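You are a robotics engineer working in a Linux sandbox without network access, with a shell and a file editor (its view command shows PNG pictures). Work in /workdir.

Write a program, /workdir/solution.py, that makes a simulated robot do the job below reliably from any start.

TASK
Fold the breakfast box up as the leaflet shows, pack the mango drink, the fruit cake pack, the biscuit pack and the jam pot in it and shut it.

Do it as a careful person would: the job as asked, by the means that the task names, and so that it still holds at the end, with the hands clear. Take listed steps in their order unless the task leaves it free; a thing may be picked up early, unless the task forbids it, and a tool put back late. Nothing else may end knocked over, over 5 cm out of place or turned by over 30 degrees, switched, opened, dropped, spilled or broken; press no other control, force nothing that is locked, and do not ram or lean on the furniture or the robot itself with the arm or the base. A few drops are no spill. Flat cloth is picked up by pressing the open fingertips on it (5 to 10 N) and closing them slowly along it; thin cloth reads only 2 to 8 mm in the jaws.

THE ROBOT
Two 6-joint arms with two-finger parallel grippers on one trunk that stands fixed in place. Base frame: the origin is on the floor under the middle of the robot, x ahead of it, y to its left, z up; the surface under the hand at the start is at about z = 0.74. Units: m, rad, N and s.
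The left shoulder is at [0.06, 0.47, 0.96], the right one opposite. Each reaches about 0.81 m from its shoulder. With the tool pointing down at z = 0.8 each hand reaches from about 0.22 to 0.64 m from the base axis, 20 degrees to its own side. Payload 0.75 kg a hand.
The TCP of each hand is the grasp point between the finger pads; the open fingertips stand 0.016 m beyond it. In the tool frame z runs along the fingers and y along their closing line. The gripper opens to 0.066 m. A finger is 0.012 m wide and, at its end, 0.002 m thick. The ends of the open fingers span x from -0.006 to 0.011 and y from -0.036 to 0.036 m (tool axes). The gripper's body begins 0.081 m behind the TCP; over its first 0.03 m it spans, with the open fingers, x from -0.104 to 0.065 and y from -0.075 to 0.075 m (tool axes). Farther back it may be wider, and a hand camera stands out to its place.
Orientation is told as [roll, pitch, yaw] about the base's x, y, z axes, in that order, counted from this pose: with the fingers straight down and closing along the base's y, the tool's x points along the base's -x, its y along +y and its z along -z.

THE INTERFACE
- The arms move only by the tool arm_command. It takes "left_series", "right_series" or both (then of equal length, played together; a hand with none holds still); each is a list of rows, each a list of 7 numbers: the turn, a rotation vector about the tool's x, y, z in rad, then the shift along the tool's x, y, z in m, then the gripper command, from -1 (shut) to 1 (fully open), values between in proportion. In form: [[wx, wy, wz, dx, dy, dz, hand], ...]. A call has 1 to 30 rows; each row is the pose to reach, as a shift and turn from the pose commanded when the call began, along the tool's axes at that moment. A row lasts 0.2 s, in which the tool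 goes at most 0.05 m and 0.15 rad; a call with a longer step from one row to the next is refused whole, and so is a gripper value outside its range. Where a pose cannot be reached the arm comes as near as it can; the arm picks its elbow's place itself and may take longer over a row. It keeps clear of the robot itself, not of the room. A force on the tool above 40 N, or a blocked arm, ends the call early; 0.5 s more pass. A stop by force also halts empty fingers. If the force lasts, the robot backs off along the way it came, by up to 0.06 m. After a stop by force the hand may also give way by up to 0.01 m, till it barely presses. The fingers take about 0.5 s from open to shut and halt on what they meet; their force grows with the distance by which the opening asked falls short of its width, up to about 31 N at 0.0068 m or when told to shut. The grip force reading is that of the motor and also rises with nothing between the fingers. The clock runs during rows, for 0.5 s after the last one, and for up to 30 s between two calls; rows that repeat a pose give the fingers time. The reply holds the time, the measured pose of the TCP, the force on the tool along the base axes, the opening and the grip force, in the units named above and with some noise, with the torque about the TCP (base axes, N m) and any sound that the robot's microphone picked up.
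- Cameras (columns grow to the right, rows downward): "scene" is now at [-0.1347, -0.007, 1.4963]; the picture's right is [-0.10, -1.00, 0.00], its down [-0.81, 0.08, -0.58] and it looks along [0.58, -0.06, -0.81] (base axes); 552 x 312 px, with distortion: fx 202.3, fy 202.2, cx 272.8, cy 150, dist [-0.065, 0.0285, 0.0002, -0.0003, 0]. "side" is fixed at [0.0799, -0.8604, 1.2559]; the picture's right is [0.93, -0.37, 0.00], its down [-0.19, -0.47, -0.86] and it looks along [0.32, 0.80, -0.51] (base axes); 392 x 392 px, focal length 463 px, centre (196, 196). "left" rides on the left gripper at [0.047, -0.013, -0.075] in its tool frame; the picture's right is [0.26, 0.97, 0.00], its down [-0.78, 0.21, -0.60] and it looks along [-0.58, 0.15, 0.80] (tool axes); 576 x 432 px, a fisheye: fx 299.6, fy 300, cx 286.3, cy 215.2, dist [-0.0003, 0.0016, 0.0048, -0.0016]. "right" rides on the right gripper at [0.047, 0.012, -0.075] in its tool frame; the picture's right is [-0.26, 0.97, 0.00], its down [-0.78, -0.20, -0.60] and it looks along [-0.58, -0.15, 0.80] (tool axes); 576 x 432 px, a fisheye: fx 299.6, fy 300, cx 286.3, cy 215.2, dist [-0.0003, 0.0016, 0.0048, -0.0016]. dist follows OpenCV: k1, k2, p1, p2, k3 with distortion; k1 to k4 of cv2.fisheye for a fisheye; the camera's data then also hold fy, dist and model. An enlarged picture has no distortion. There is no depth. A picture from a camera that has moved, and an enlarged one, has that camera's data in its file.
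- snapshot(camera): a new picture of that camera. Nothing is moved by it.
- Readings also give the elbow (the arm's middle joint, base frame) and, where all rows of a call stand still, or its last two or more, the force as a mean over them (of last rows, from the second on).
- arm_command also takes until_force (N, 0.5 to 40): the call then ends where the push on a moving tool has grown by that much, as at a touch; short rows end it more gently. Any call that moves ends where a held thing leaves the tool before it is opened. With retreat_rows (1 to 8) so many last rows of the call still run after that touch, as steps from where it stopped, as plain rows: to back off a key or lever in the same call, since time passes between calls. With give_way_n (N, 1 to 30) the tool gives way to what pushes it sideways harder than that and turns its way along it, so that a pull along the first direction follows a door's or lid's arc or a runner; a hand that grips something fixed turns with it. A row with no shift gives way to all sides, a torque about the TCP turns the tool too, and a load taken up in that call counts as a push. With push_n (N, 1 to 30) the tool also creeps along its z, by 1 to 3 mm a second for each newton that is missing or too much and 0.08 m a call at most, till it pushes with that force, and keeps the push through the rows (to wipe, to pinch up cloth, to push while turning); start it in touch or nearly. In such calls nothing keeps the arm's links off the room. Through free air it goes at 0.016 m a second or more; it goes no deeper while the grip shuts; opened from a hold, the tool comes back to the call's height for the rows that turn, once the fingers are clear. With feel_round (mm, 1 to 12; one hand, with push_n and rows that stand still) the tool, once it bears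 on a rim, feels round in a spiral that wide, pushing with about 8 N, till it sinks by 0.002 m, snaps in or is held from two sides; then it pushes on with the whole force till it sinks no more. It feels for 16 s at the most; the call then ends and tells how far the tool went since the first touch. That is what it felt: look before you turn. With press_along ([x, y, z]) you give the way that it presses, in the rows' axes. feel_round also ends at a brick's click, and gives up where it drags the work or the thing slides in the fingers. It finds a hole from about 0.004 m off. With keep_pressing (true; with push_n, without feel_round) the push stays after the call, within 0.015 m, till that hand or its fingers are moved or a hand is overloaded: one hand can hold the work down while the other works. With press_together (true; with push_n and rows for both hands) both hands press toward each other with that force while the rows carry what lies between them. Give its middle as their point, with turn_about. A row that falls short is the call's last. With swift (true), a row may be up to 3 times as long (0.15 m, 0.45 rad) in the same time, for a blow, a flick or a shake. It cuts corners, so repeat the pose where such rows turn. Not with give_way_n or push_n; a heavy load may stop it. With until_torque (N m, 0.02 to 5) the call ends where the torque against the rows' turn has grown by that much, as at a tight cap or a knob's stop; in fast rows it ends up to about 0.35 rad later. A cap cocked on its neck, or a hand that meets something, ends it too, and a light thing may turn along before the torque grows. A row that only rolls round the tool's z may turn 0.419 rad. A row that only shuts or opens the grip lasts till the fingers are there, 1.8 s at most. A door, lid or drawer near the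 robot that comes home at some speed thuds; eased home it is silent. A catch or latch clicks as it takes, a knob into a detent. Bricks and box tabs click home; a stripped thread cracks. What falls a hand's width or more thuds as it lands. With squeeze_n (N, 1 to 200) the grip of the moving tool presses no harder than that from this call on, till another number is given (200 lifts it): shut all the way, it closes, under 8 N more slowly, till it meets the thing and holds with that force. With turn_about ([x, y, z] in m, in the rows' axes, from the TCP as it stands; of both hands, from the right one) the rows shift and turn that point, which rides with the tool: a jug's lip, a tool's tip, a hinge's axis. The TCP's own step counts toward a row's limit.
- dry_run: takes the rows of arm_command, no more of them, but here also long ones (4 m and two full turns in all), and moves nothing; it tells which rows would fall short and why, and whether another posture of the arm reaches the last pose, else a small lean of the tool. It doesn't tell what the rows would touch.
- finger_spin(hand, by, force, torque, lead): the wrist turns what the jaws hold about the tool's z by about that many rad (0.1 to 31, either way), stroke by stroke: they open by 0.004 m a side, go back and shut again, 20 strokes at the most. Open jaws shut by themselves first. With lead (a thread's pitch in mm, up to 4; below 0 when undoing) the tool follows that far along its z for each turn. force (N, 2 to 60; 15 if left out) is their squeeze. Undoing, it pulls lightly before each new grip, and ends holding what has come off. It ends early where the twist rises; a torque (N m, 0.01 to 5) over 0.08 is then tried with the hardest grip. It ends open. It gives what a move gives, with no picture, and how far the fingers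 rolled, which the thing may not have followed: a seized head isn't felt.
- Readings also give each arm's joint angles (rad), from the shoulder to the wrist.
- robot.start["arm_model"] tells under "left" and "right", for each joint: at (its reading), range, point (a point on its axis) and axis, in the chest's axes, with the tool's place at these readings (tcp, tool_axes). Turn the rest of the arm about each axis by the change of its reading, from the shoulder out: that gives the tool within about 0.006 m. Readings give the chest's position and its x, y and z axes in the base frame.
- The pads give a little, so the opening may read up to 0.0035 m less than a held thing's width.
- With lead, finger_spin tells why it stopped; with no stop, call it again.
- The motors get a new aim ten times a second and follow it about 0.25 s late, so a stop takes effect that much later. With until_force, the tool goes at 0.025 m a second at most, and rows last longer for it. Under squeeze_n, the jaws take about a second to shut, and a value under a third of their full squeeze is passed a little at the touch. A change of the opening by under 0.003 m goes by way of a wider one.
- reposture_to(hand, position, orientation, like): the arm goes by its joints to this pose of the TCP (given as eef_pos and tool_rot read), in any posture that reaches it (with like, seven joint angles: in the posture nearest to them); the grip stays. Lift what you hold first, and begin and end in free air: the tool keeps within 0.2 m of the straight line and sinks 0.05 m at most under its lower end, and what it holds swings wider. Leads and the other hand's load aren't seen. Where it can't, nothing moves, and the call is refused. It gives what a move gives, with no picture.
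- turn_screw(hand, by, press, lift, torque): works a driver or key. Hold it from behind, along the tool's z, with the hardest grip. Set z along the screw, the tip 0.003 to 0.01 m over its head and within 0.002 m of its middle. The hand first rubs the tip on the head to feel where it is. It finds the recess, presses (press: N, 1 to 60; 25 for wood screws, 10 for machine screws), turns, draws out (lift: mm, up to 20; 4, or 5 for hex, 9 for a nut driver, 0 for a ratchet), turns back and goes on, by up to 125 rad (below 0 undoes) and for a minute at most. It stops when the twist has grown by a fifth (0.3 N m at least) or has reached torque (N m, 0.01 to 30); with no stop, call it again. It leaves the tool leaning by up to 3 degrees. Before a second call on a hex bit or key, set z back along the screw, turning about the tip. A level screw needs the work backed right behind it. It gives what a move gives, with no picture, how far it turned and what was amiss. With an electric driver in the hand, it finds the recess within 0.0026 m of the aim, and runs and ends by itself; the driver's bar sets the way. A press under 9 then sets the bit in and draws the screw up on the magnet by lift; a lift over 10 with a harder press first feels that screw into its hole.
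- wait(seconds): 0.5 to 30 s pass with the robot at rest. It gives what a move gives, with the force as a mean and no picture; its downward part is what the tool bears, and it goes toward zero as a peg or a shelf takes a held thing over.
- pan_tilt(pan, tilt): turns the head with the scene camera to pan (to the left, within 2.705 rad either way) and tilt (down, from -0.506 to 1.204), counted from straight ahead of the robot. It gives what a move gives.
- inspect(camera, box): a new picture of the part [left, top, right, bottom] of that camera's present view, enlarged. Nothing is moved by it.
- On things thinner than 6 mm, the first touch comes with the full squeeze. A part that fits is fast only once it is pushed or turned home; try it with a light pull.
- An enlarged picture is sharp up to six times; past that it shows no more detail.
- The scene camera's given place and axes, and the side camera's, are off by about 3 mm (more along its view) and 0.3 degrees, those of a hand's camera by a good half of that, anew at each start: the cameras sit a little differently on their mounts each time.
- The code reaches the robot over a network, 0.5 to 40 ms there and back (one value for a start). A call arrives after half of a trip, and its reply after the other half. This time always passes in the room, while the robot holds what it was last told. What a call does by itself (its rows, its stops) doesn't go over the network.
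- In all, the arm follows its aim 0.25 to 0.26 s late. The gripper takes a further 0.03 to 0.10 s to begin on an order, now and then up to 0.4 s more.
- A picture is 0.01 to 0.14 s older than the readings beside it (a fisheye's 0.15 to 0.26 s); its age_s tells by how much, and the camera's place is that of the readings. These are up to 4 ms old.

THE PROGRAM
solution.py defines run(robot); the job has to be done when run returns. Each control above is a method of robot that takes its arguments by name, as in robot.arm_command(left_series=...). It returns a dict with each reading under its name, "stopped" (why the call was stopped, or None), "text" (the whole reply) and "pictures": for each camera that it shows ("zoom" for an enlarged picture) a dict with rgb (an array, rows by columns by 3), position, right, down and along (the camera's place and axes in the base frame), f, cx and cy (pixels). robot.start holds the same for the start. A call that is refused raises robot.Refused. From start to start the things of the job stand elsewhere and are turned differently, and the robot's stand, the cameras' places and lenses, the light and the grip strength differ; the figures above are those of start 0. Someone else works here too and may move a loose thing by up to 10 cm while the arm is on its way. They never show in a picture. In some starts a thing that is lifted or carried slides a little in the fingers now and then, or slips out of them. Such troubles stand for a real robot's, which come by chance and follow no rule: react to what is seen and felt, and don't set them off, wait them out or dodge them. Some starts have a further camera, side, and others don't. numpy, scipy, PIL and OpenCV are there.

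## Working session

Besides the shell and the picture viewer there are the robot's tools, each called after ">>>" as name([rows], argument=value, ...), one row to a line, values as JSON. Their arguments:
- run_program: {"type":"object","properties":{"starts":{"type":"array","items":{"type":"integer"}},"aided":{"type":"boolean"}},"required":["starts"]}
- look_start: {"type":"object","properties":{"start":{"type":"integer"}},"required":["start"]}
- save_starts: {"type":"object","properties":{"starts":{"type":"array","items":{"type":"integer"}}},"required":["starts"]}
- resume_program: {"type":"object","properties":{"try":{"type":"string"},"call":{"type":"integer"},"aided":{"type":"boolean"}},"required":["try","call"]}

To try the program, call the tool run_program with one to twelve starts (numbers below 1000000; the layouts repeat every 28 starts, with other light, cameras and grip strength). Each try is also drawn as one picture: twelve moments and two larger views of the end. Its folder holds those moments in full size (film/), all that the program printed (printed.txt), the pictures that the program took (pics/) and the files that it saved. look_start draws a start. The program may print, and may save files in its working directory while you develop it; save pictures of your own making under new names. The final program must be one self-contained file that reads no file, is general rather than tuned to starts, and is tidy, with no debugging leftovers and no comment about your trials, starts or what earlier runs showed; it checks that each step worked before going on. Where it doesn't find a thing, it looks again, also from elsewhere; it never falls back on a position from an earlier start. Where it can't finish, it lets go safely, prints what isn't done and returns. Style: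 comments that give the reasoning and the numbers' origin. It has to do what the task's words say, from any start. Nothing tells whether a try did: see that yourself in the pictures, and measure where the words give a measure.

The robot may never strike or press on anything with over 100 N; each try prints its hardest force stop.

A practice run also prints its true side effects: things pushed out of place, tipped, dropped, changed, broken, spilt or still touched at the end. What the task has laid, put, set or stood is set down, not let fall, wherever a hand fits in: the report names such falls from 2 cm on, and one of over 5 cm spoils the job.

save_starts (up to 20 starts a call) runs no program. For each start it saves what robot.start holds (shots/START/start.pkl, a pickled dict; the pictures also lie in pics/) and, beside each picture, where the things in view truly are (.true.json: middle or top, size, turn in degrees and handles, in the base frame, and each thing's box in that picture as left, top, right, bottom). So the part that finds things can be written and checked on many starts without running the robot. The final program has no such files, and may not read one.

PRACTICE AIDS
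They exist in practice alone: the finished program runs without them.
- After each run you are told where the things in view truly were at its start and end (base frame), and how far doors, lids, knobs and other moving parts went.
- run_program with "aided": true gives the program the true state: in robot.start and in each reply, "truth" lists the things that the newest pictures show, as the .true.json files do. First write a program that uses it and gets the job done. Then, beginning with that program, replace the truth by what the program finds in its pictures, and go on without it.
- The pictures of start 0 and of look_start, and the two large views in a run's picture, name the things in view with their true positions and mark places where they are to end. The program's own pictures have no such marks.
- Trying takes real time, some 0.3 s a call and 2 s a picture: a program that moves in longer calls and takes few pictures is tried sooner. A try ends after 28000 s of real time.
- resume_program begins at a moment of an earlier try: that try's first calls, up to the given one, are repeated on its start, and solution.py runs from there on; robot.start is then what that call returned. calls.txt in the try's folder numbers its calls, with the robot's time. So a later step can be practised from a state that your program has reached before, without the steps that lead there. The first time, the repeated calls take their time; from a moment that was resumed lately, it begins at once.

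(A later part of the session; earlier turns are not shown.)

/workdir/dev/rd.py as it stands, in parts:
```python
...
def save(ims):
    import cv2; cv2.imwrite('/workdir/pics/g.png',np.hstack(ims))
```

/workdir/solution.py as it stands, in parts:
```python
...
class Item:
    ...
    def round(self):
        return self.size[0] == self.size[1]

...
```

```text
truly, at the start (base frame, m): breakfast box middle [0.359, 0.076, 0.741], turned 156.0 degrees; mango drink middle [0.538, 0.295, 0.756], turned -150.0 degrees; breakfast box inside top [0.358, 0.075, 0.743], turned 156.0 degrees; fruit cake pack middle [0.257, 0.447, 0.756], turned -75.0 degrees; biscuit pack middle [0.248, -0.397, 0.753], turned 84.0 degrees; jam pot middle [0.44, -0.406, 0.757], turned 129.0 degrees; breakfast box front wall middle [0.406, 0.184, 0.741], turned to -0.0 degrees (shut 90.0, open 0.0); breakfast box wall top middle [0.418, 0.21, 0.741], turned to -0.0 degrees (shut 90.0, open 0.0); breakfast box inner wall middle [0.429, 0.236, 0.741], turned to -0.0 degrees (shut 90.0, open 0.0); breakfast box right front ear middle [0.295, 0.233, 0.741], turned to -0.0 degrees (shut 90.0, open 0.0); breakfast box left lid wing middle [0.367, -0.182, 0.741], turned to 0.0 degrees (shut 90.0, open 0.0); breakfast box lid middle [0.266, -0.133, 0.741], turned to 0.0 degrees (shut 90.0, open 0.0); breakfast box right side middle [0.247, 0.126, 0.741], turned to 0.0 degrees (shut 90.0, open 0.0); breakfast box back wall middle [0.311, -0.031, 0.741], turned to -0.0 degrees (shut 90.0, open 0.0); breakfast box left back ear middle [0.423, -0.08, 0.741], turned to 0.0 degrees (shut 90.0, open 0.0); breakfast box left front ear middle [0.518, 0.134, 0.741], turned to -0.0 degrees (shut 90.0, open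 0.0)
truly, at the end (base frame, m): breakfast box middle [0.393, 0.027, 0.741], turned -178.0 degrees; mango drink middle [0.43, 0.056, 0.759], turned -88.0 degrees; breakfast box inside top [0.393, 0.025, 0.743], turned -178.0 degrees; fruit cake pack middle [0.352, 0.053, 0.759], turned -88.0 degrees; biscuit pack middle [0.359, -0.025, 0.756], turned 2.0 degrees; jam pot middle [0.434, -0.029, 0.76], turned -88.0 degrees; breakfast box wall top middle [0.391, 0.116, 0.792], turned to 93.8 degrees (shut 90.0, open 0.0); breakfast box back wall middle [0.396, -0.066, 0.767], turned to 87.7 degrees (shut 90.0, open 0.0); breakfast box front wall middle [0.391, 0.119, 0.767], turned to 89.5 degrees (shut 90.0, open 0.0); breakfast box inner wall middle [0.391, 0.112, 0.767], turned to 85.4 degrees (shut 90.0, open 0.0); breakfast box lid flap middle [0.391, 0.107, 0.765], turned to 85.3 degrees (shut 90.0, open 0.0); breakfast box right back ear middle [0.328, -0.063, 0.767], turned to 89.5 degrees (shut 90.0, open 0.0); breakfast box left back ear middle [0.464, -0.059, 0.767], turned to 89.5 degrees (shut 90.0, open 0.0); breakfast box right front ear middle [0.323, 0.113, 0.767], turned to 89.6 degrees (shut 90.0, open 0.0); breakfast box left front ear middle [0.458, 0.117, 0.767], turned to 89.6 degrees (shut 90.0, open 0.0); breakfast box lid middle [0.393, 0.02, 0.789], turned to 94.5 degrees (shut 90.0, open 0.0)
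truly, parts that move: breakfast box front wall turns from 90 (shut) to 0 (open) degrees: -0 at the start, -0.1 to 90.5 on the way, 89.5 at the end; breakfast box wall top turns from 90 (shut) to 0 (open) degrees: -0 at the start, -0.2 to 96.9 on the way, 93.8 at the end; breakfast box inner wall turns from 90 (shut) to 0 (open) degrees: -0 at the start, -0.9 to 110.3 on the way, 85.4 at the end; breakfast box right front ear turns from 90 (shut) to 0 (open) degrees: -0 at the start, -0.1 to 150.6 on the way, 89.6 at the end; breakfast box left lid wing turns from 90 (shut) to 0 (open) degrees: 0 at the start, -0.3 to 151.8 on the way, 88.8 at the end; breakfast box lid turns from 90 (shut) to 0 (open) degrees: 0 at the start, -2.8 to 94.5 on the way, 94.5 at the end; breakfast box right side turns from 90 (shut) to 0 (open) degrees: 0 at the start, 0 to 133.3 on the way, 89.7 at the end; breakfast box back wall turns from 90 (shut) to 0 (open) degrees: -0 at the start, -2.1 to 90.5 on the way, 87.7 at the end
The box is folded, packed and shut.

start 134: the program ran to its end; ended at 694 s after 390 calls; force stops 0; side effects: none; picture: runs/078_start134/film.png
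truly, at the start (base frame, m): breakfast box middle [0.475, 0.011, 0.741], turned -165.0 degrees; mango drink middle [0.427, 0.418, 0.756], turned 159.0 degrees; breakfast box inside top [0.475, 0.009, 0.743], turned -165.0 degrees; fruit cake pack middle [0.603, 0.287, 0.756], turned -10.0 degrees; biscuit pack middle [0.396, -0.352, 0.753], turned 174.0 degrees; jam pot middle [0.537, -0.379, 0.757], turned -176.0 degrees; breakfast box right front ear middle [0.327, 0.094, 0.741], turned to -0.0 degrees (shut 90.0, open 0.0); breakfast box right back ear middle [0.386, -0.133, 0.741], turned to 0.0 degrees (shut 90.0, open 0.0); breakfast box front wall middle [0.445, 0.124, 0.741], turned to -0.0 degrees (shut 90.0, open 0.0); breakfast box wall top middle [0.438, 0.152, 0.741], turned to -0.0 degrees (shut 90.0, open 0.0); breakfast box right side middle [0.356, -0.02, 0.741], turned to 0.0 degrees (shut 90.0, open 0.0); breakfast box inner wall middle [0.431, 0.18, 0.741], turned to 0.0 degrees (shut 90.0, open 0.0); breakfast box right lid wing middle [0.424, -0.242, 0.741], turned to 0.0 degrees (shut 90.0, open 0.0); breakfast box back wall middle [0.504, -0.103, 0.741], turned to -0.0 degrees (shut 90.0, open 0.0); breakfast box lid middle [0.532, -0.211, 0.741], turned to 0.0 degrees (shut 90.0, open 0.0); breakfast box left front ear middle [0.563, 0.155, 0.741], turned to -0.0 degrees (shut 90.0, open 0.0)
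truly, at the end (base frame, m): breakfast box middle [0.395, 0.025, 0.741], turned -179.0 degrees; mango drink middle [0.433, 0.049, 0.759], turned -89.0 degrees; breakfast box inside top [0.395, 0.023, 0.743], turned -179.0 degrees; fruit cake pack middle [0.353, 0.044, 0.759], turned -88.0 degrees; biscuit pack middle [0.359, -0.028, 0.756], turned -178.0 degrees; jam pot middle [0.436, -0.028, 0.76], turned -8.0 degrees; breakfast box wall top middle [0.393, 0.114, 0.792], turned to 94.0 degrees (shut 90.0, open 0.0); breakfast box front wall middle [0.393, 0.117, 0.767], turned to 89.5 degrees (shut 90.0, open 0.0); breakfast box back wall middle [0.397, -0.068, 0.767], turned to 87.6 degrees (shut 90.0, open 0.0); breakfast box inner wall middle [0.393, 0.11, 0.767], turned to 85.2 degrees (shut 90.0, open 0.0); breakfast box lid flap middle [0.393, 0.105, 0.767], turned to 85.9 degrees (shut 90.0, open 0.0); breakfast box right front ear middle [0.326, 0.112, 0.767], turned to 89.6 degrees (shut 90.0, open 0.0); breakfast box left front ear middle [0.46, 0.115, 0.767], turned to 89.6 degrees (shut 90.0, open 0.0); breakfast box right back ear middle [0.329, -0.065, 0.767], turned to 89.4 degrees (shut 90.0, open 0.0); breakfast box left back ear middle [0.465, -0.062, 0.767], turned to 89.4 degrees (shut 90.0, open 0.0); breakfast box lid middle [0.395, 0.018, 0.79], turned to 93.8 degrees (shut 90.0, open 0.0)
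truly, parts that move: breakfast box right front ear turns from 90 (shut) to 0 (open) degrees: -0 at the start, -1.8 to 152.1 on the way, 89.6 at the end; breakfast box right back ear turns from 90 (shut) to 0 (open) degrees: 0 at the start, -1.7 to 160.2 on the way, 89.4 at the end; breakfast box front wall turns from 90 (shut) to 0 (open) degrees: -0 at the start, -0.1 to 90.5 on the way, 89.5 at the end; breakfast box wall top turns from 90 (shut) to 0 (open) degrees: -0 at the start, -0.5 to 98 on the way, 94 at the end; breakfast box right side turns from 90 (shut) to 0 (open) degrees: 0 at the start, 0 to 135.2 on the way, 89.7 at the end; breakfast box inner wall turns from 90 (shut) to 0 (open) degrees: 0 at the start, -1.7 to 107.4 on the way, 85.2 at the end; breakfast box right lid wing turns from 90 (shut) to 0 (open) degrees: 0 at the start, 0 to 152.1 on the way, 88.5 at the end; breakfast box back wall turns from 90 (shut) to 0 (open) degrees: -0 at the start, -2.1 to 90.5 on the way, 87.6 at the end
The box is folded, packed and shut.

start 135: the program ran to its end; ended at 762 s after 437 calls; force stops 0; side effects: none; picture: runs/078_start135/film.png
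truly, at the start (base frame, m): breakfast box middle [0.378, 0.037, 0.741], turned -172.0 degrees; mango drink middle [0.522, 0.314, 0.756], turned -151.0 degrees; breakfast box inside top [0.378, 0.036, 0.743], turned -172.0 degrees; fruit cake pack middle [0.329, 0.363, 0.756], turned 50.0 degrees; biscuit pack middle [0.521, -0.378, 0.753], turned -3.0 degrees; jam pot middle [0.291, -0.318, 0.757], turned -26.0 degrees; breakfast box front wall middle [0.362, 0.154, 0.741], turned to -0.0 degrees (shut 90.0, open 0.0); breakfast box wall top middle [0.359, 0.182, 0.741], turned to -0.0 degrees (shut 90.0, open 0.0); breakfast box inner wall middle [0.355, 0.21, 0.741], turned to -0.0 degrees (shut 90.0, open 0.0); breakfast box right front ear middle [0.241, 0.138, 0.741], turned to -0.0 degrees (shut 90.0, open 0.0); breakfast box right lid wing middle [0.297, -0.208, 0.741], turned to 0.0 degrees (shut 90.0, open 0.0); breakfast box right back ear middle [0.272, -0.094, 0.741], turned to 0.0 degrees (shut 90.0, open 0.0); breakfast box lid middle [0.408, -0.19, 0.741], turned to 0.0 degrees (shut 90.0, open 0.0); breakfast box back wall middle [0.393, -0.079, 0.741], turned to -0.0 degrees (shut 90.0, open 0.0); breakfast box right side middle [0.257, 0.021, 0.741], turned to 0.0 degrees (shut 90.0, open 0.0); breakfast box left front ear middle [0.483, 0.17, 0.741], turned to -0.0 degrees (shut 90.0, open 0.0)
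truly, at the end (base frame, m): breakfast box middle [0.394, 0.016, 0.741], turned -176.0 degrees; mango drink middle [0.431, 0.044, 0.759], turned -86.0 degrees; breakfast box inside top [0.394, 0.014, 0.743], turned -176.0 degrees; fruit cake pack middle [0.352, 0.04, 0.759], turned 94.0 degrees; biscuit pack middle [0.355, -0.035, 0.756], turned 3.0 degrees; jam pot middle [0.438, -0.042, 0.76], turned 86.0 degrees; breakfast box wall top middle [0.387, 0.104, 0.793], turned to 90.1 degrees (shut 90.0, open 0.0); breakfast box front wall middle [0.387, 0.107, 0.767], turned to 89.4 degrees (shut 90.0, open 0.0); breakfast box back wall middle [0.401, -0.077, 0.767], turned to 88.0 degrees (shut 90.0, open 0.0); breakfast box inner wall middle [0.387, 0.1, 0.767], turned to 89.1 degrees (shut 90.0, open 0.0); breakfast box lid flap middle [0.388, 0.096, 0.765], turned to 85.8 degrees (shut 90.0, open 0.0); breakfast box left front ear middle [0.454, 0.109, 0.767], turned to 89.6 degrees (shut 90.0, open 0.0); breakfast box right front ear middle [0.32, 0.099, 0.767], turned to 89.6 degrees (shut 90.0, open 0.0); breakfast box right back ear middle [0.332, -0.077, 0.767], turned to 90.0 degrees (shut 90.0, open 0.0); breakfast box left back ear middle [0.468, -0.067, 0.767], turned to 89.5 degrees (shut 90.0, open 0.0); breakfast box lid middle [0.394, 0.009, 0.789], turned to 94.0 degrees (shut 90.0, open 0.0)
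truly, parts that move: breakfast box front wall turns from 90 (shut) to 0 (open) degrees: -0 at the start, -0.1 to 90.6 on the way, 89.4 at the end; breakfast box wall top turns from 90 (shut) to 0 (open) degrees: -0 at the start, -0.2 to 98.1 on the way, 90.1 at the end; breakfast box inner wall turns from 90 (shut) to 0 (open) degrees: -0 at the start, -0.1 to 112.3 on the way, 89.1 at the end; breakfast box right front ear turns from 90 (shut) to 0 (open) degrees: -0 at the start, -1.2 to 153.6 on the way, 89.6 at the end; breakfast box right lid wing turns from 90 (shut) to 0 (open) degrees: 0 at the start, -0.1 to 154.3 on the way, 90 at the end; breakfast box right back ear turns from 90 (shut) to 0 (open) degrees: 0 at the start, -1.2 to 159.4 on the way, 90 at the end; breakfast box lid turns from 90 (shut) to 0 (open) degrees: 0 at the start, -2.7 to 94 on the way, 94 at the end; breakfast box back wall turns from 90 (shut) to 0 (open) degrees: -0 at the start, -2.2 to 90.5 on the way, 88 at the end
Trying again: the biscuit pack is in the way of the lid.
The box is folded, packed and shut.

start 139: the program ran to its end; ended at 660 s after 382 calls; force stops 0; side effects: none; picture: runs/078_start139/film.png
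truly, at the start (base frame, m): breakfast box middle [0.423, 0.114, 0.741], turned -15.0 degrees; mango drink middle [0.241, 0.302, 0.756], turned -38.0 degrees; breakfast box inside top [0.424, 0.116, 0.743], turned -15.0 degrees; fruit cake pack middle [0.302, 0.43, 0.756], turned 65.0 degrees; biscuit pack middle [0.273, -0.449, 0.753], turned -131.0 degrees; jam pot middle [0.451, -0.437, 0.757], turned 170.0 degrees; breakfast box inner wall middle [0.377, -0.054, 0.741], turned to -0.0 degrees (shut 90.0, open 0.0); breakfast box wall top middle [0.384, -0.027, 0.741], turned to -0.0 degrees (shut 90.0, open 0.0); breakfast box left side middle [0.306, 0.147, 0.741], turned to 0.0 degrees (shut 90.0, open 0.0); breakfast box front wall middle [0.392, 0.001, 0.741], turned to -0.0 degrees (shut 90.0, open 0.0); breakfast box right front ear middle [0.51, -0.032, 0.741], turned to -0.0 degrees (shut 90.0, open 0.0); breakfast box left front ear middle [0.274, 0.033, 0.741], turned to -0.0 degrees (shut 90.0, open 0.0); breakfast box left back ear middle [0.337, 0.259, 0.741], turned to 0.0 degrees (shut 90.0, open 0.0); breakfast box back wall middle [0.454, 0.227, 0.741], turned to -0.0 degrees (shut 90.0, open 0.0); breakfast box right side middle [0.541, 0.081, 0.741], turned to 0.0 degrees (shut 90.0, open 0.0); breakfast box left lid wing middle [0.377, 0.368, 0.741], turned to 0.0 degrees (shut 90.0, open 0.0)
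truly, at the end (base frame, m): breakfast box middle [0.389, -0.033, 0.741], turned 2.0 degrees; mango drink middle [0.428, 0.008, 0.759], turned 91.0 degrees; breakfast box inside top [0.389, -0.032, 0.743], turned 2.0 degrees; fruit cake pack middle [0.351, 0.002, 0.759], turned 92.0 degrees; biscuit pack middle [0.351, -0.075, 0.756], turned -178.0 degrees; jam pot middle [0.429, -0.08, 0.76], turned 104.0 degrees; breakfast box wall top middle [0.392, -0.122, 0.792], turned to 94.3 degrees (shut 90.0, open 0.0); breakfast box front wall middle [0.392, -0.125, 0.767], turned to 89.5 degrees (shut 90.0, open 0.0); breakfast box back wall middle [0.386, 0.059, 0.767], turned to 87.6 degrees (shut 90.0, open 0.0); breakfast box inner wall middle [0.391, -0.118, 0.767], turned to 84.8 degrees (shut 90.0, open 0.0); breakfast box lid flap middle [0.391, -0.114, 0.765], turned to 85.3 degrees (shut 90.0, open 0.0); breakfast box left front ear middle [0.324, -0.124, 0.767], turned to 89.6 degrees (shut 90.0, open 0.0); breakfast box right front ear middle [0.458, -0.12, 0.767], turned to 89.6 degrees (shut 90.0, open 0.0); breakfast box left back ear middle [0.318, 0.053, 0.767], turned to 89.5 degrees (shut 90.0, open 0.0); breakfast box right back ear middle [0.454, 0.057, 0.767], turned to 89.5 degrees (shut 90.0, open 0.0); breakfast box lid middle [0.389, -0.026, 0.789], turned to 94.4 degrees (shut 90.0, open 0.0)
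truly, parts that move: breakfast box inner wall turns from 90 (shut) to 0 (open) degrees: -0 at the start, -0.9 to 110.3 on the way, 84.8 at the end; breakfast box wall top turns from 90 (shut) to 0 (open) degrees: -0 at the start, -1.5 to 97.6 on the way, 94.3 at the end; breakfast box left side turns from 90 (shut) to 0 (open) degrees: 0 at the start, 0 to 133 on the way, 89.7 at the end; breakfast box front wall turns from 90 (shut) to 0 (open) degrees: -0 at the start, -0.1 to 90.5 on the way, 89.5 at the end; breakfast box right front ear turns from 90 (shut) to 0 (open) degrees: -0 at the start, -1.1 to 144.9 on the way, 89.6 at the end; breakfast box left front ear turns from 90 (shut) to 0 (open) degrees: -0 at the start, -0.1 to 152 on the way, 89.6 at the end; breakfast box left back ear turns from 90 (shut) to 0 (open) degrees: 0 at the start, -0.2 to 154.1 on the way, 89.5 at the end; breakfast box back wall turns from 90 (shut) to 0 (open) degrees: -0 at the start, -2.2 to 90.5 on the way, 87.6 at the end
The box is folded, packed and shut.
```

```bash
cd /workdir && cmp solution.py keep/solution_078.py && echo same && wc -l solution.py && ls runs | tail -15 && ls runs/078_start135 runs/078_start135/film
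```

```text
same
1811 solution.py
076_start89
076_start90
077_start119
078_start125
078_start126
078_start127
078_start128
078_start129
078_start130
078_start131
078_start132
078_start133
078_start134
078_start135
078_start139
runs/078_start135:
calls.txt
film
film.png
pics
printed.txt
solution.py

runs/078_start135/film:
00_0s.png
01_30s.png
02_85s.png
03_115s.png
04_172s.png
05_241s.png
06_351s.png
07_495s.png
08_576s.png
09_621s.png
10_692s.png
11_762s.png
```

```bash
cd /workdir && for d in runs/078_*; do echo "== $d"; tail -n 30 $d/printed.txt | cut -c1-260; done
```

```text
== runs/078_start125
The box is folded, packed and shut.
== runs/078_start126
Trying again: the mango drink has slipped out.
The box is folded, packed and shut.
== runs/078_start127
The box is folded, packed and shut.
== runs/078_start128
The box is folded, packed and shut.
== runs/078_start129
The box is folded, packed and shut.
== runs/078_start130
The box is folded, packed and shut.
== runs/078_start131
The box is folded, packed and shut.
== runs/078_start132
Trying again: stopped in row 6 (left hand): the held thing left the tool.
The box is folded, packed and shut.
== runs/078_start133
The box is folded, packed and shut.
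== runs/078_start134
The box is folded, packed and shut.
== runs/078_start135
Trying again: the biscuit pack is in the way of the lid.
The box is folded, packed and shut.
== runs/078_start139
The box is folded, packed and shut.
```

View /workdir/runs/078_start135/film.png

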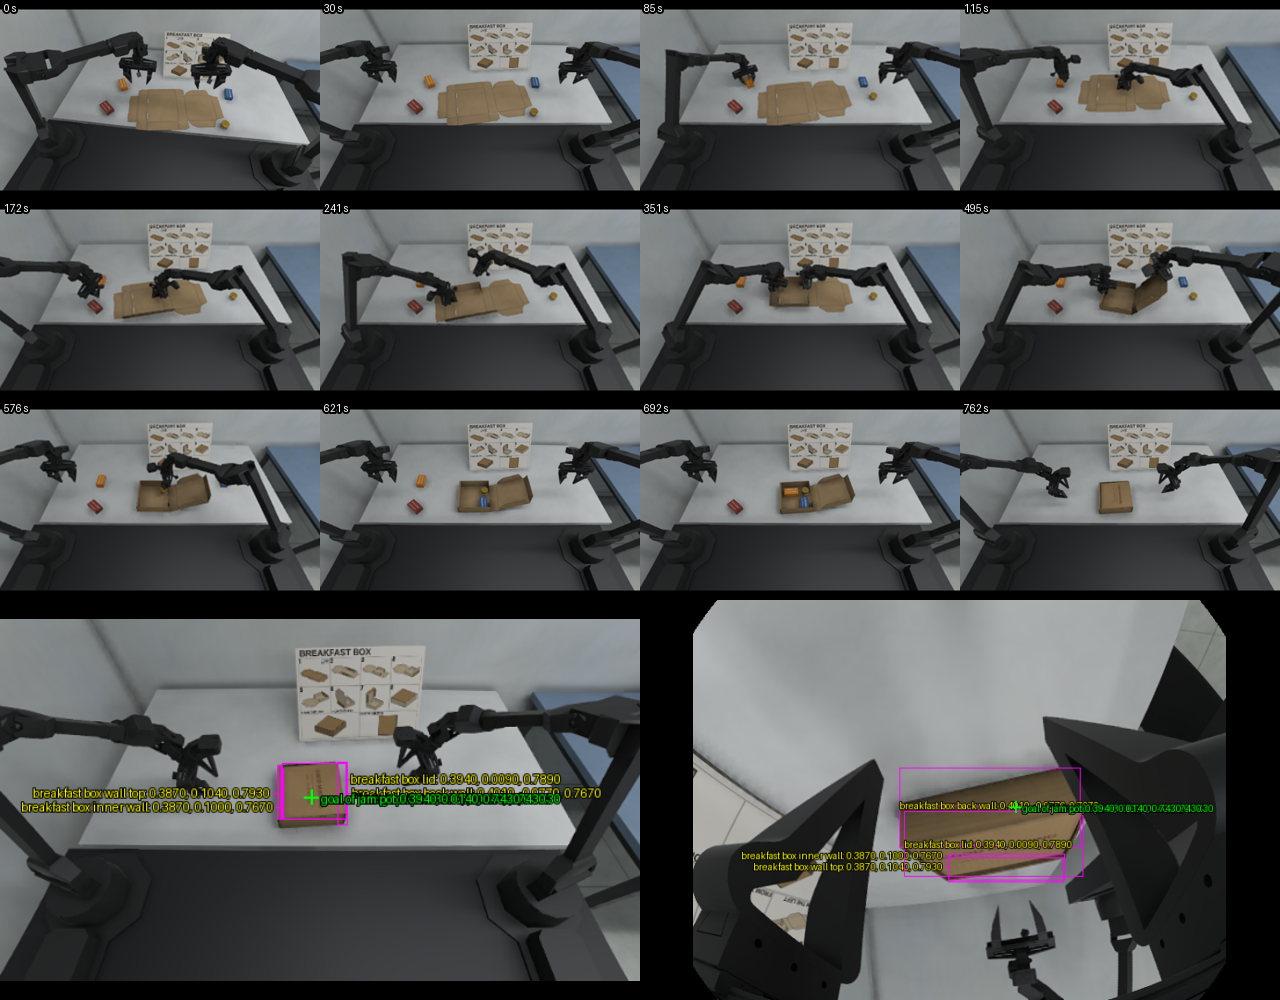

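```bash
cd /workdir && python3 - <<'E'
import glob
from PIL import Image, ImageDraw
ds=sorted(glob.glob('runs/078_*'))
ims=[]
for d in ds:
    f=sorted(glob.glob(d+'/film/*.png'))[-1]
    im=Image.open(f).convert('RGB'); print(f,im.size)
    im=im.resize((480,int(480*im.size[1]/im.size[0])))
    ImageDraw.Draw(im).text((5,5),d[-3:],fill=(255,0,0))
    ims.append(im)
w,h=ims[0].size
M=Image.new('RGB',(w*4,h*3))
for i,im in enumerate(ims): M.paste(im,((i%4)*w,(i//4)*h))
M.save('/tmp/ends078.png')
E
grep -n -i -B4 -A4 "left the tool" runs/078_start132/calls.txt | cut -c1-260; head -5 runs/078_start132/calls.txt | cut -c1-260
```

```text
runs/078_start125/film/11_706s.png (640, 400)
runs/078_start126/film/11_691s.png (640, 400)
runs/078_start127/film/11_670s.png (640, 400)
runs/078_start128/film/11_686s.png (640, 400)
runs/078_start129/film/11_701s.png (640, 400)
runs/078_start130/film/11_664s.png (640, 400)
runs/078_start131/film/11_715s.png (640, 400)
runs/078_start132/film/11_698s.png (640, 400)
runs/078_start133/film/11_677s.png (640, 400)
runs/078_start134/film/11_694s.png (640, 400)
runs/078_start135/film/11_762s.png (640, 400)
runs/078_start139/film/11_660s.png (640, 400)
1 3.4 s arm_command
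2 4.1 s reposture_to
3 4.8 s reposture_to
4 5.9 s pan_tilt
5 6.9 s wait
```

View /tmp/ends078.png

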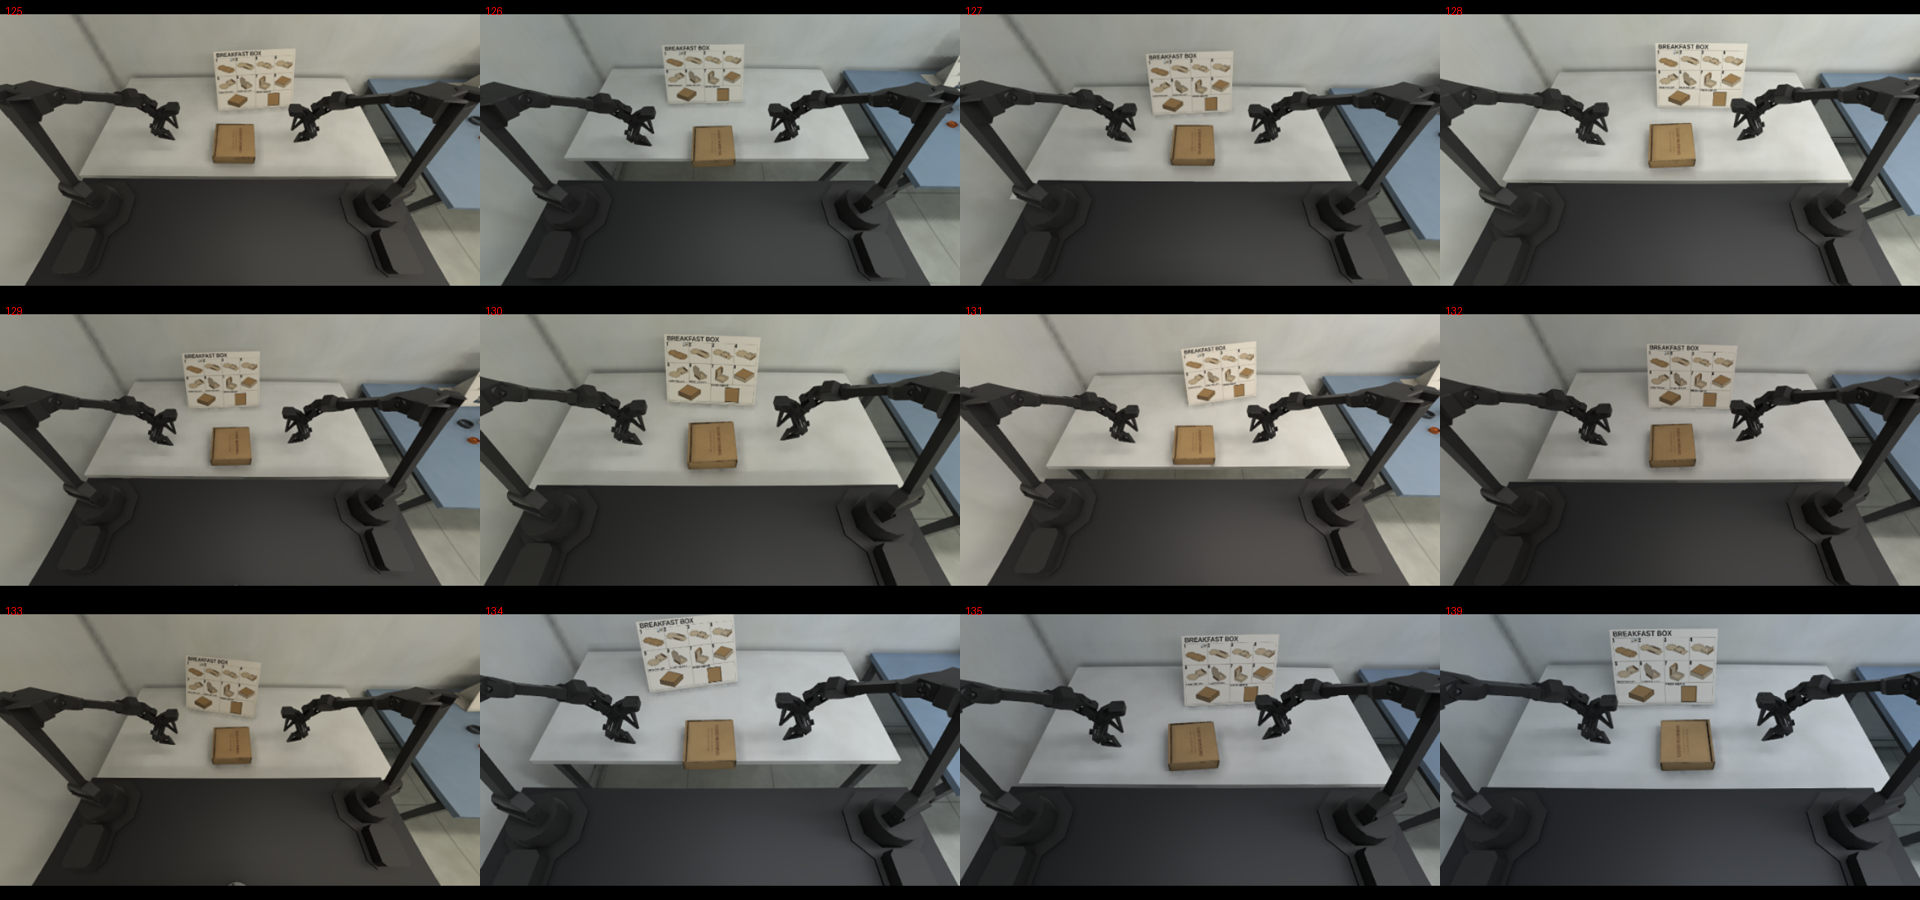

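View /workdir/runs/078_start132/film.png

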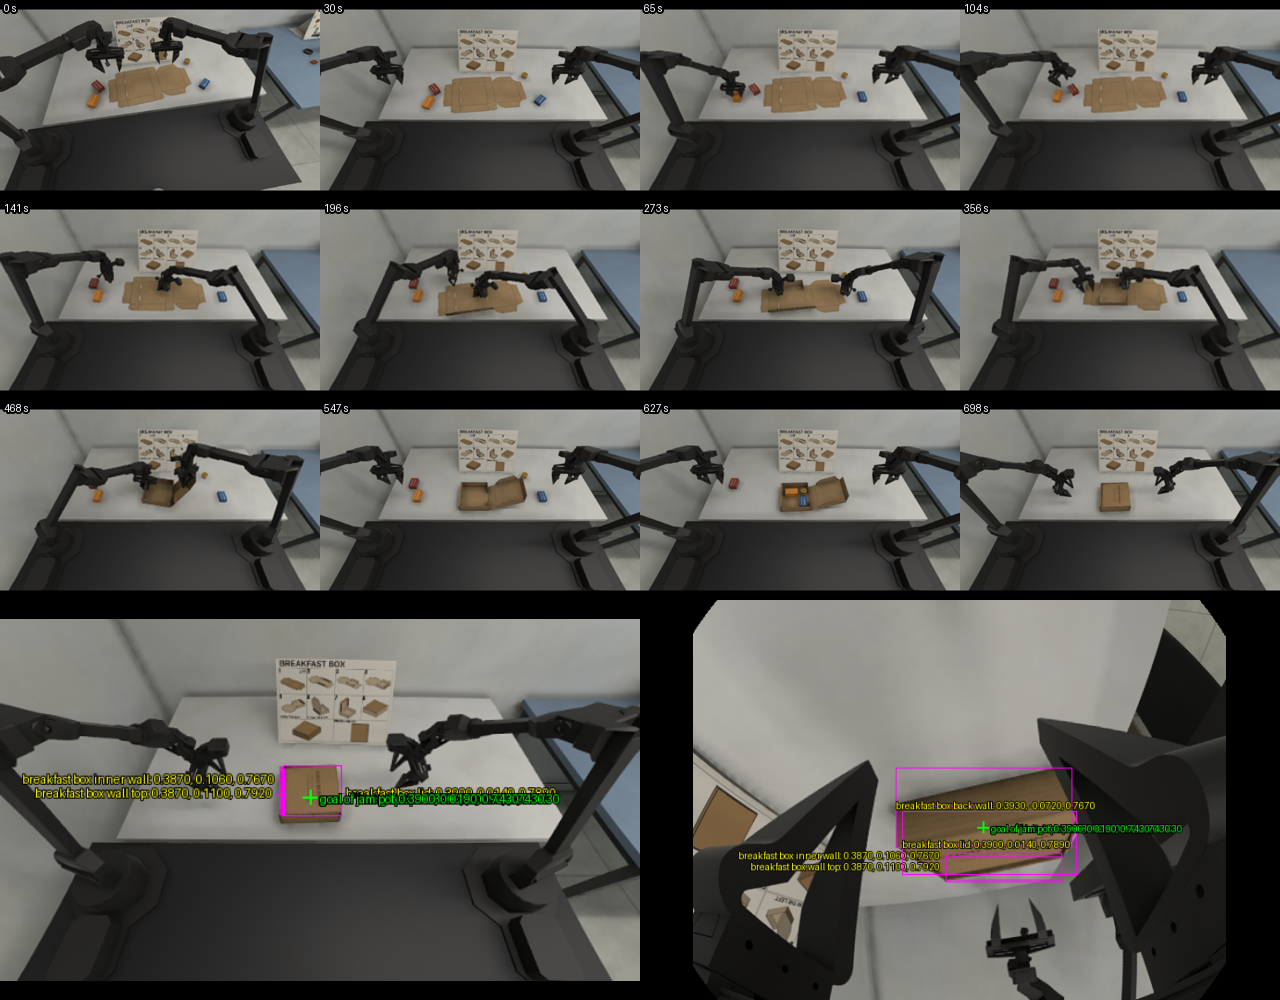

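```bash
cd /workdir && grep -n "Trying again" -B12 -A6 solution.py | head -80; grep -v -E "^[0-9]+ [0-9.]+ s [a-z_]+$" runs/078_start132/calls.txt | head -20; ls runs/078_start132/pics | grep png | tr '\n' ' '
```

```text
1761-        self.force_stops = 0
1762-        for self.tries in range(limit):
1763-            try:
1764-                if self.tries:
1765-                    self.let_go()
1766-                    self.find_box()
1767-                step(*args)
1768-                return
1769-            # A fit that breaks down on a bad picture raises ValueError.
1770-            except (Failed, ValueError) as failure:
1771-                if self.tries == limit - 1 or self.force_stops >= 3:
1772-                    raise
1773:                print(f'Trying again: {failure}.')
1774-
1775-    def steps(self):
1776-        """The job in the leaflet's order: what each step achieves, its method and its arguments."""
1777-        steps = [('finding the blank', self.calibrate), ('finding the food', self.take_stock)]
1778-        steps += [('making room', self.set_aside, item) for item in self.items]
1779-        steps += [('folding the sides', self.fold_side, side) for side in ('near', 'far')]
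000_left.png 000_right.png 000_scene.png 000_side.png 007_scene.png 008_zoom.png 010_left.png 011_right.png 014_left.png 015_right.png 017_left.png 018_right.png 021_left.png 022_right.png 024_left.png 025_right.png 026_zoom.png 029_scene.png 030_zoom.png 031_zoom.png 032_zoom.png 033_zoom.png 034_zoom.png 036_right.png 039_right.png 049_right.png 052_left.png 054_left.png 064_left.png 068_left.png 070_left.png 086_scene.png 087_scene.png 088_zoom.png 089_zoom.png 090_zoom.png 091_zoom.png 095_left.png 097_left.png 109_left.png 114_scene.png 115_zoom.png 120_zoom.png 121_left.png 130_zoom.png 135_zoom.png 142_scene.png 143_zoom.png 147_scene.png 148_zoom.png 153_zoom.png 154_left.png 163_zoom.png 167_zoom.png 172_zoom.png 173_left.png 179_zoom.png 180_left.png 184_zoom.png 185_right.png 191_zoom.png 192_right.png 200_scene.png 201_zoom.png 205_scene.png 206_zoom.png 210_scene.png 211_zoom.png 215_zoom.png 216_left.png 222_zoom.png 223_left.png 228_zoom.png 229_right.png 234_zoom.png 235_right.png 240_zoom.png 244_zoom.png 246_zoom.png 247_left.png 265_zoom.png 281_zoom.png 282_left.png 289_zoom.png 290_left.png 302_zoom.png 312_zoom.png 314_zoom.png 324_zoom.png 326_zoom.png 335_zoom.png 339_zoom.png 340_left.png 344_scene.png 345_zoom.png 346_zoom.png 347_zoom.png 348_zoom.png 349_zoom.png 350_zoom.png 352_scene.png 353_zoom.png 355_right.png 357_right.png 365_right.png 366_zoom.png 367_zoom.png 369_scene.png 370_zoom.png 372_right.png 374_right.png 383_right.png 384_zoom.png 385_zoom.png 387_scene.png 388_zoom.png 390_left.png 392_left.png 401_left.png 402_zoom.png 403_zoom.png 405_scene.png 406_zoom.png 408_left.png 410_left.png 419_left.png 420_zoom.png 422_zoom.png 423_scene.png 425_zoom.png 435_zoom.png 439_zoom.png 447_zoom.png 448_left.png 449_right.png 
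```

```bash
cd /workdir && python3 - <<'E'
import glob
from PIL import Image, ImageDraw
fs=[]
for s in (139,126,134,130):
    fs.append(sorted(glob.glob(f'runs/078_start{s}/pics/*_zoom.png'))[-1])
fs+= [sorted(glob.glob('runs/078_start139/pics/*_left.png'))[-1], sorted(glob.glob('runs/078_start139/pics/*_right.png'))[-1],
      'runs/078_start132/pics/070_left.png','runs/078_start132/pics/095_left.png']
M=Image.new('RGB',(480*4,420*2))
for i,f in enumerate(fs):
    im=Image.open(f).convert('RGB'); im.thumbnail((480,420))
    ImageDraw.Draw(im).text((5,5),f[9:],fill=(255,0,0))
    M.paste(im,((i%4)*480,(i//4)*420))
M.save('/tmp/detail078.png')
E
```

```text
(no output)
```

View /tmp/detail078.png

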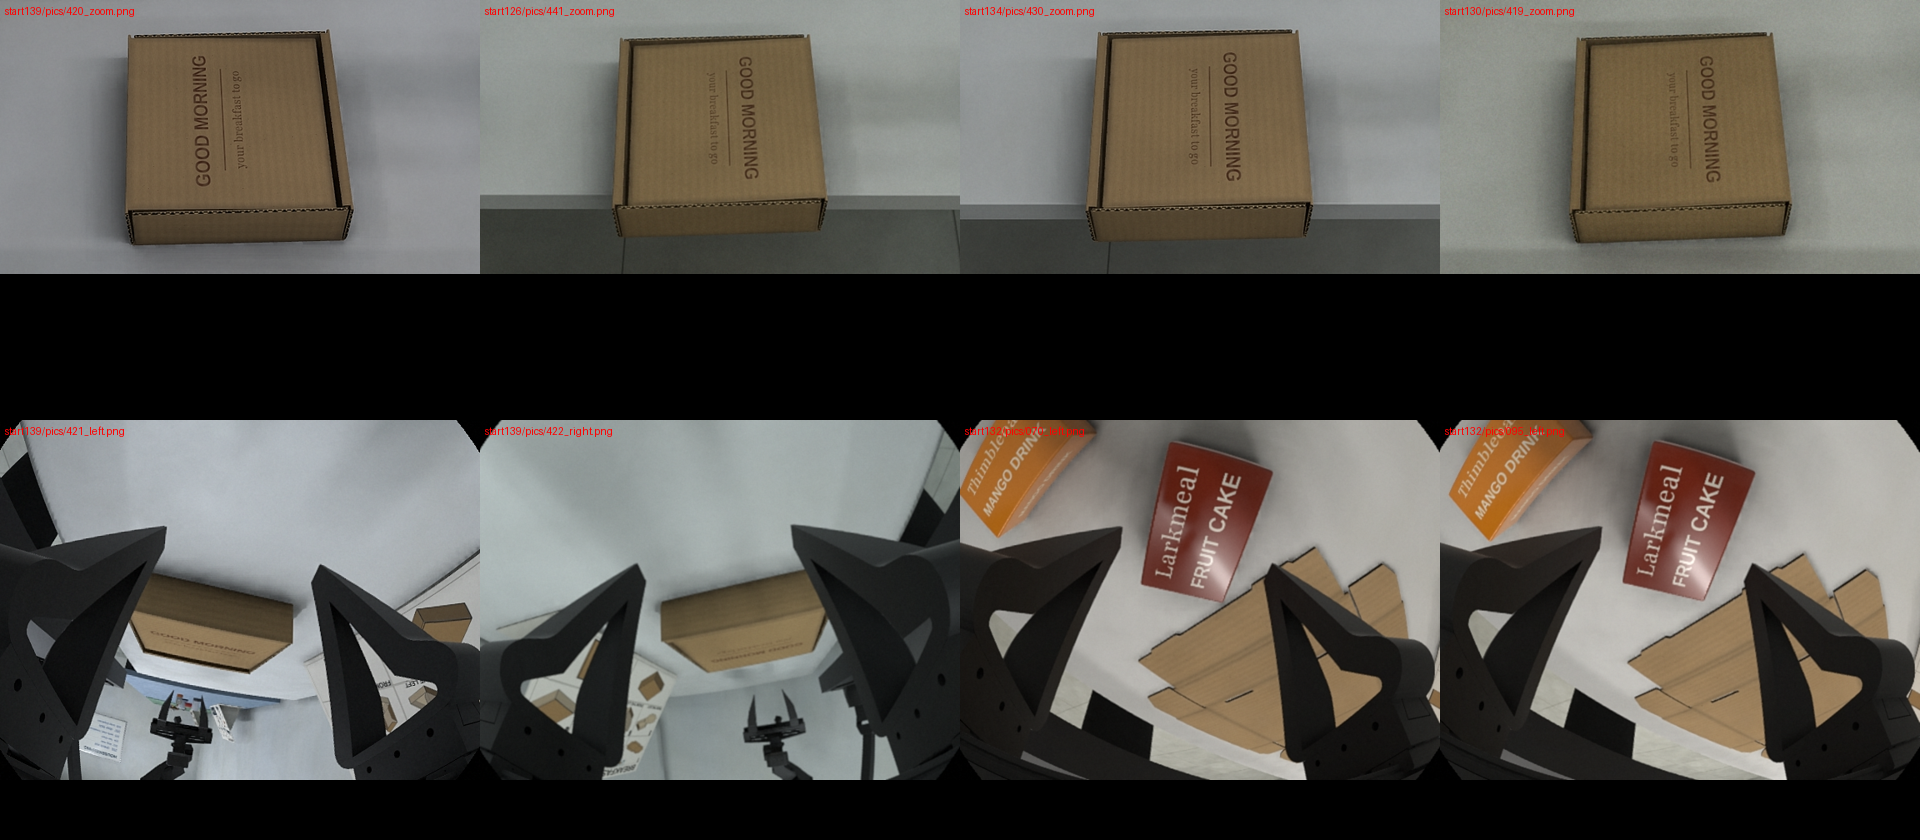

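```bash
cd /workdir && python3 - <<'E'
import glob, json, numpy as np
from PIL import Image
for s,(edge,foot) in {126:(195,235),134:(204,239)}.items():
    f=sorted(glob.glob(f'runs/078_start{s}/pics/*_zoom.png'))[-1]
    im=Image.open(f); k=im.size[0]/480
    js=glob.glob(f[:-4]+'*.json')
    if not js: print('no camera file',f); continue
    c=json.load(open(js[0]))
    def hit(u,v,z=0.74):
        d=np.array(c['along'])+(u*k-c['cx'])/c['f']*np.array(c['right'])+(v*k-c['cy'])/c['f']*np.array(c['down'])
        p=np.array(c['position']); return p+d*(z-p[2])/d[2]
    print(s,'table edge x',hit(120,edge)[0].round(3),'box foot x',hit(150,foot)[0].round(3))
E
cmp solution.py runs/078_start139/solution.py && echo "solution.py is the file that was run"
```

```text
126 table edge x 0.332 box foot x 0.289
134 table edge x 0.333 box foot x 0.298
solution.py is the file that was run
```

```bash
cd /workdir && grep -n -i -E "edge of the table|table's (near |front )?edge|table_edge|overhang|brink" solution.py; echo; python3 - <<'E'
import glob
from PIL import Image
M=Image.new('RGB',(1280,800))
for j,s in enumerate((126,134)):
    fs=sorted(glob.glob(f'runs/078_start{s}/film/*.png'))
    for i,f in enumerate((fs[1],fs[-1])): M.paste(Image.open(f).convert('RGB'),(640*i,400*j))
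M.save('/tmp/edge078.png')
E
```

```text
897:            # overhang), keeps off the leaflet, is within reach, and lies far from the other finger.
981:            raise Failed("the finger has caught on the table's edge")
996:        # Where the table ends just beyond the card, the finger catches on its edge; 14 mm nearer, the card overhangs.
1325:        """Raises a lid that has been pressed down too far for a finger to get under it, by its overhanging flap."""
```

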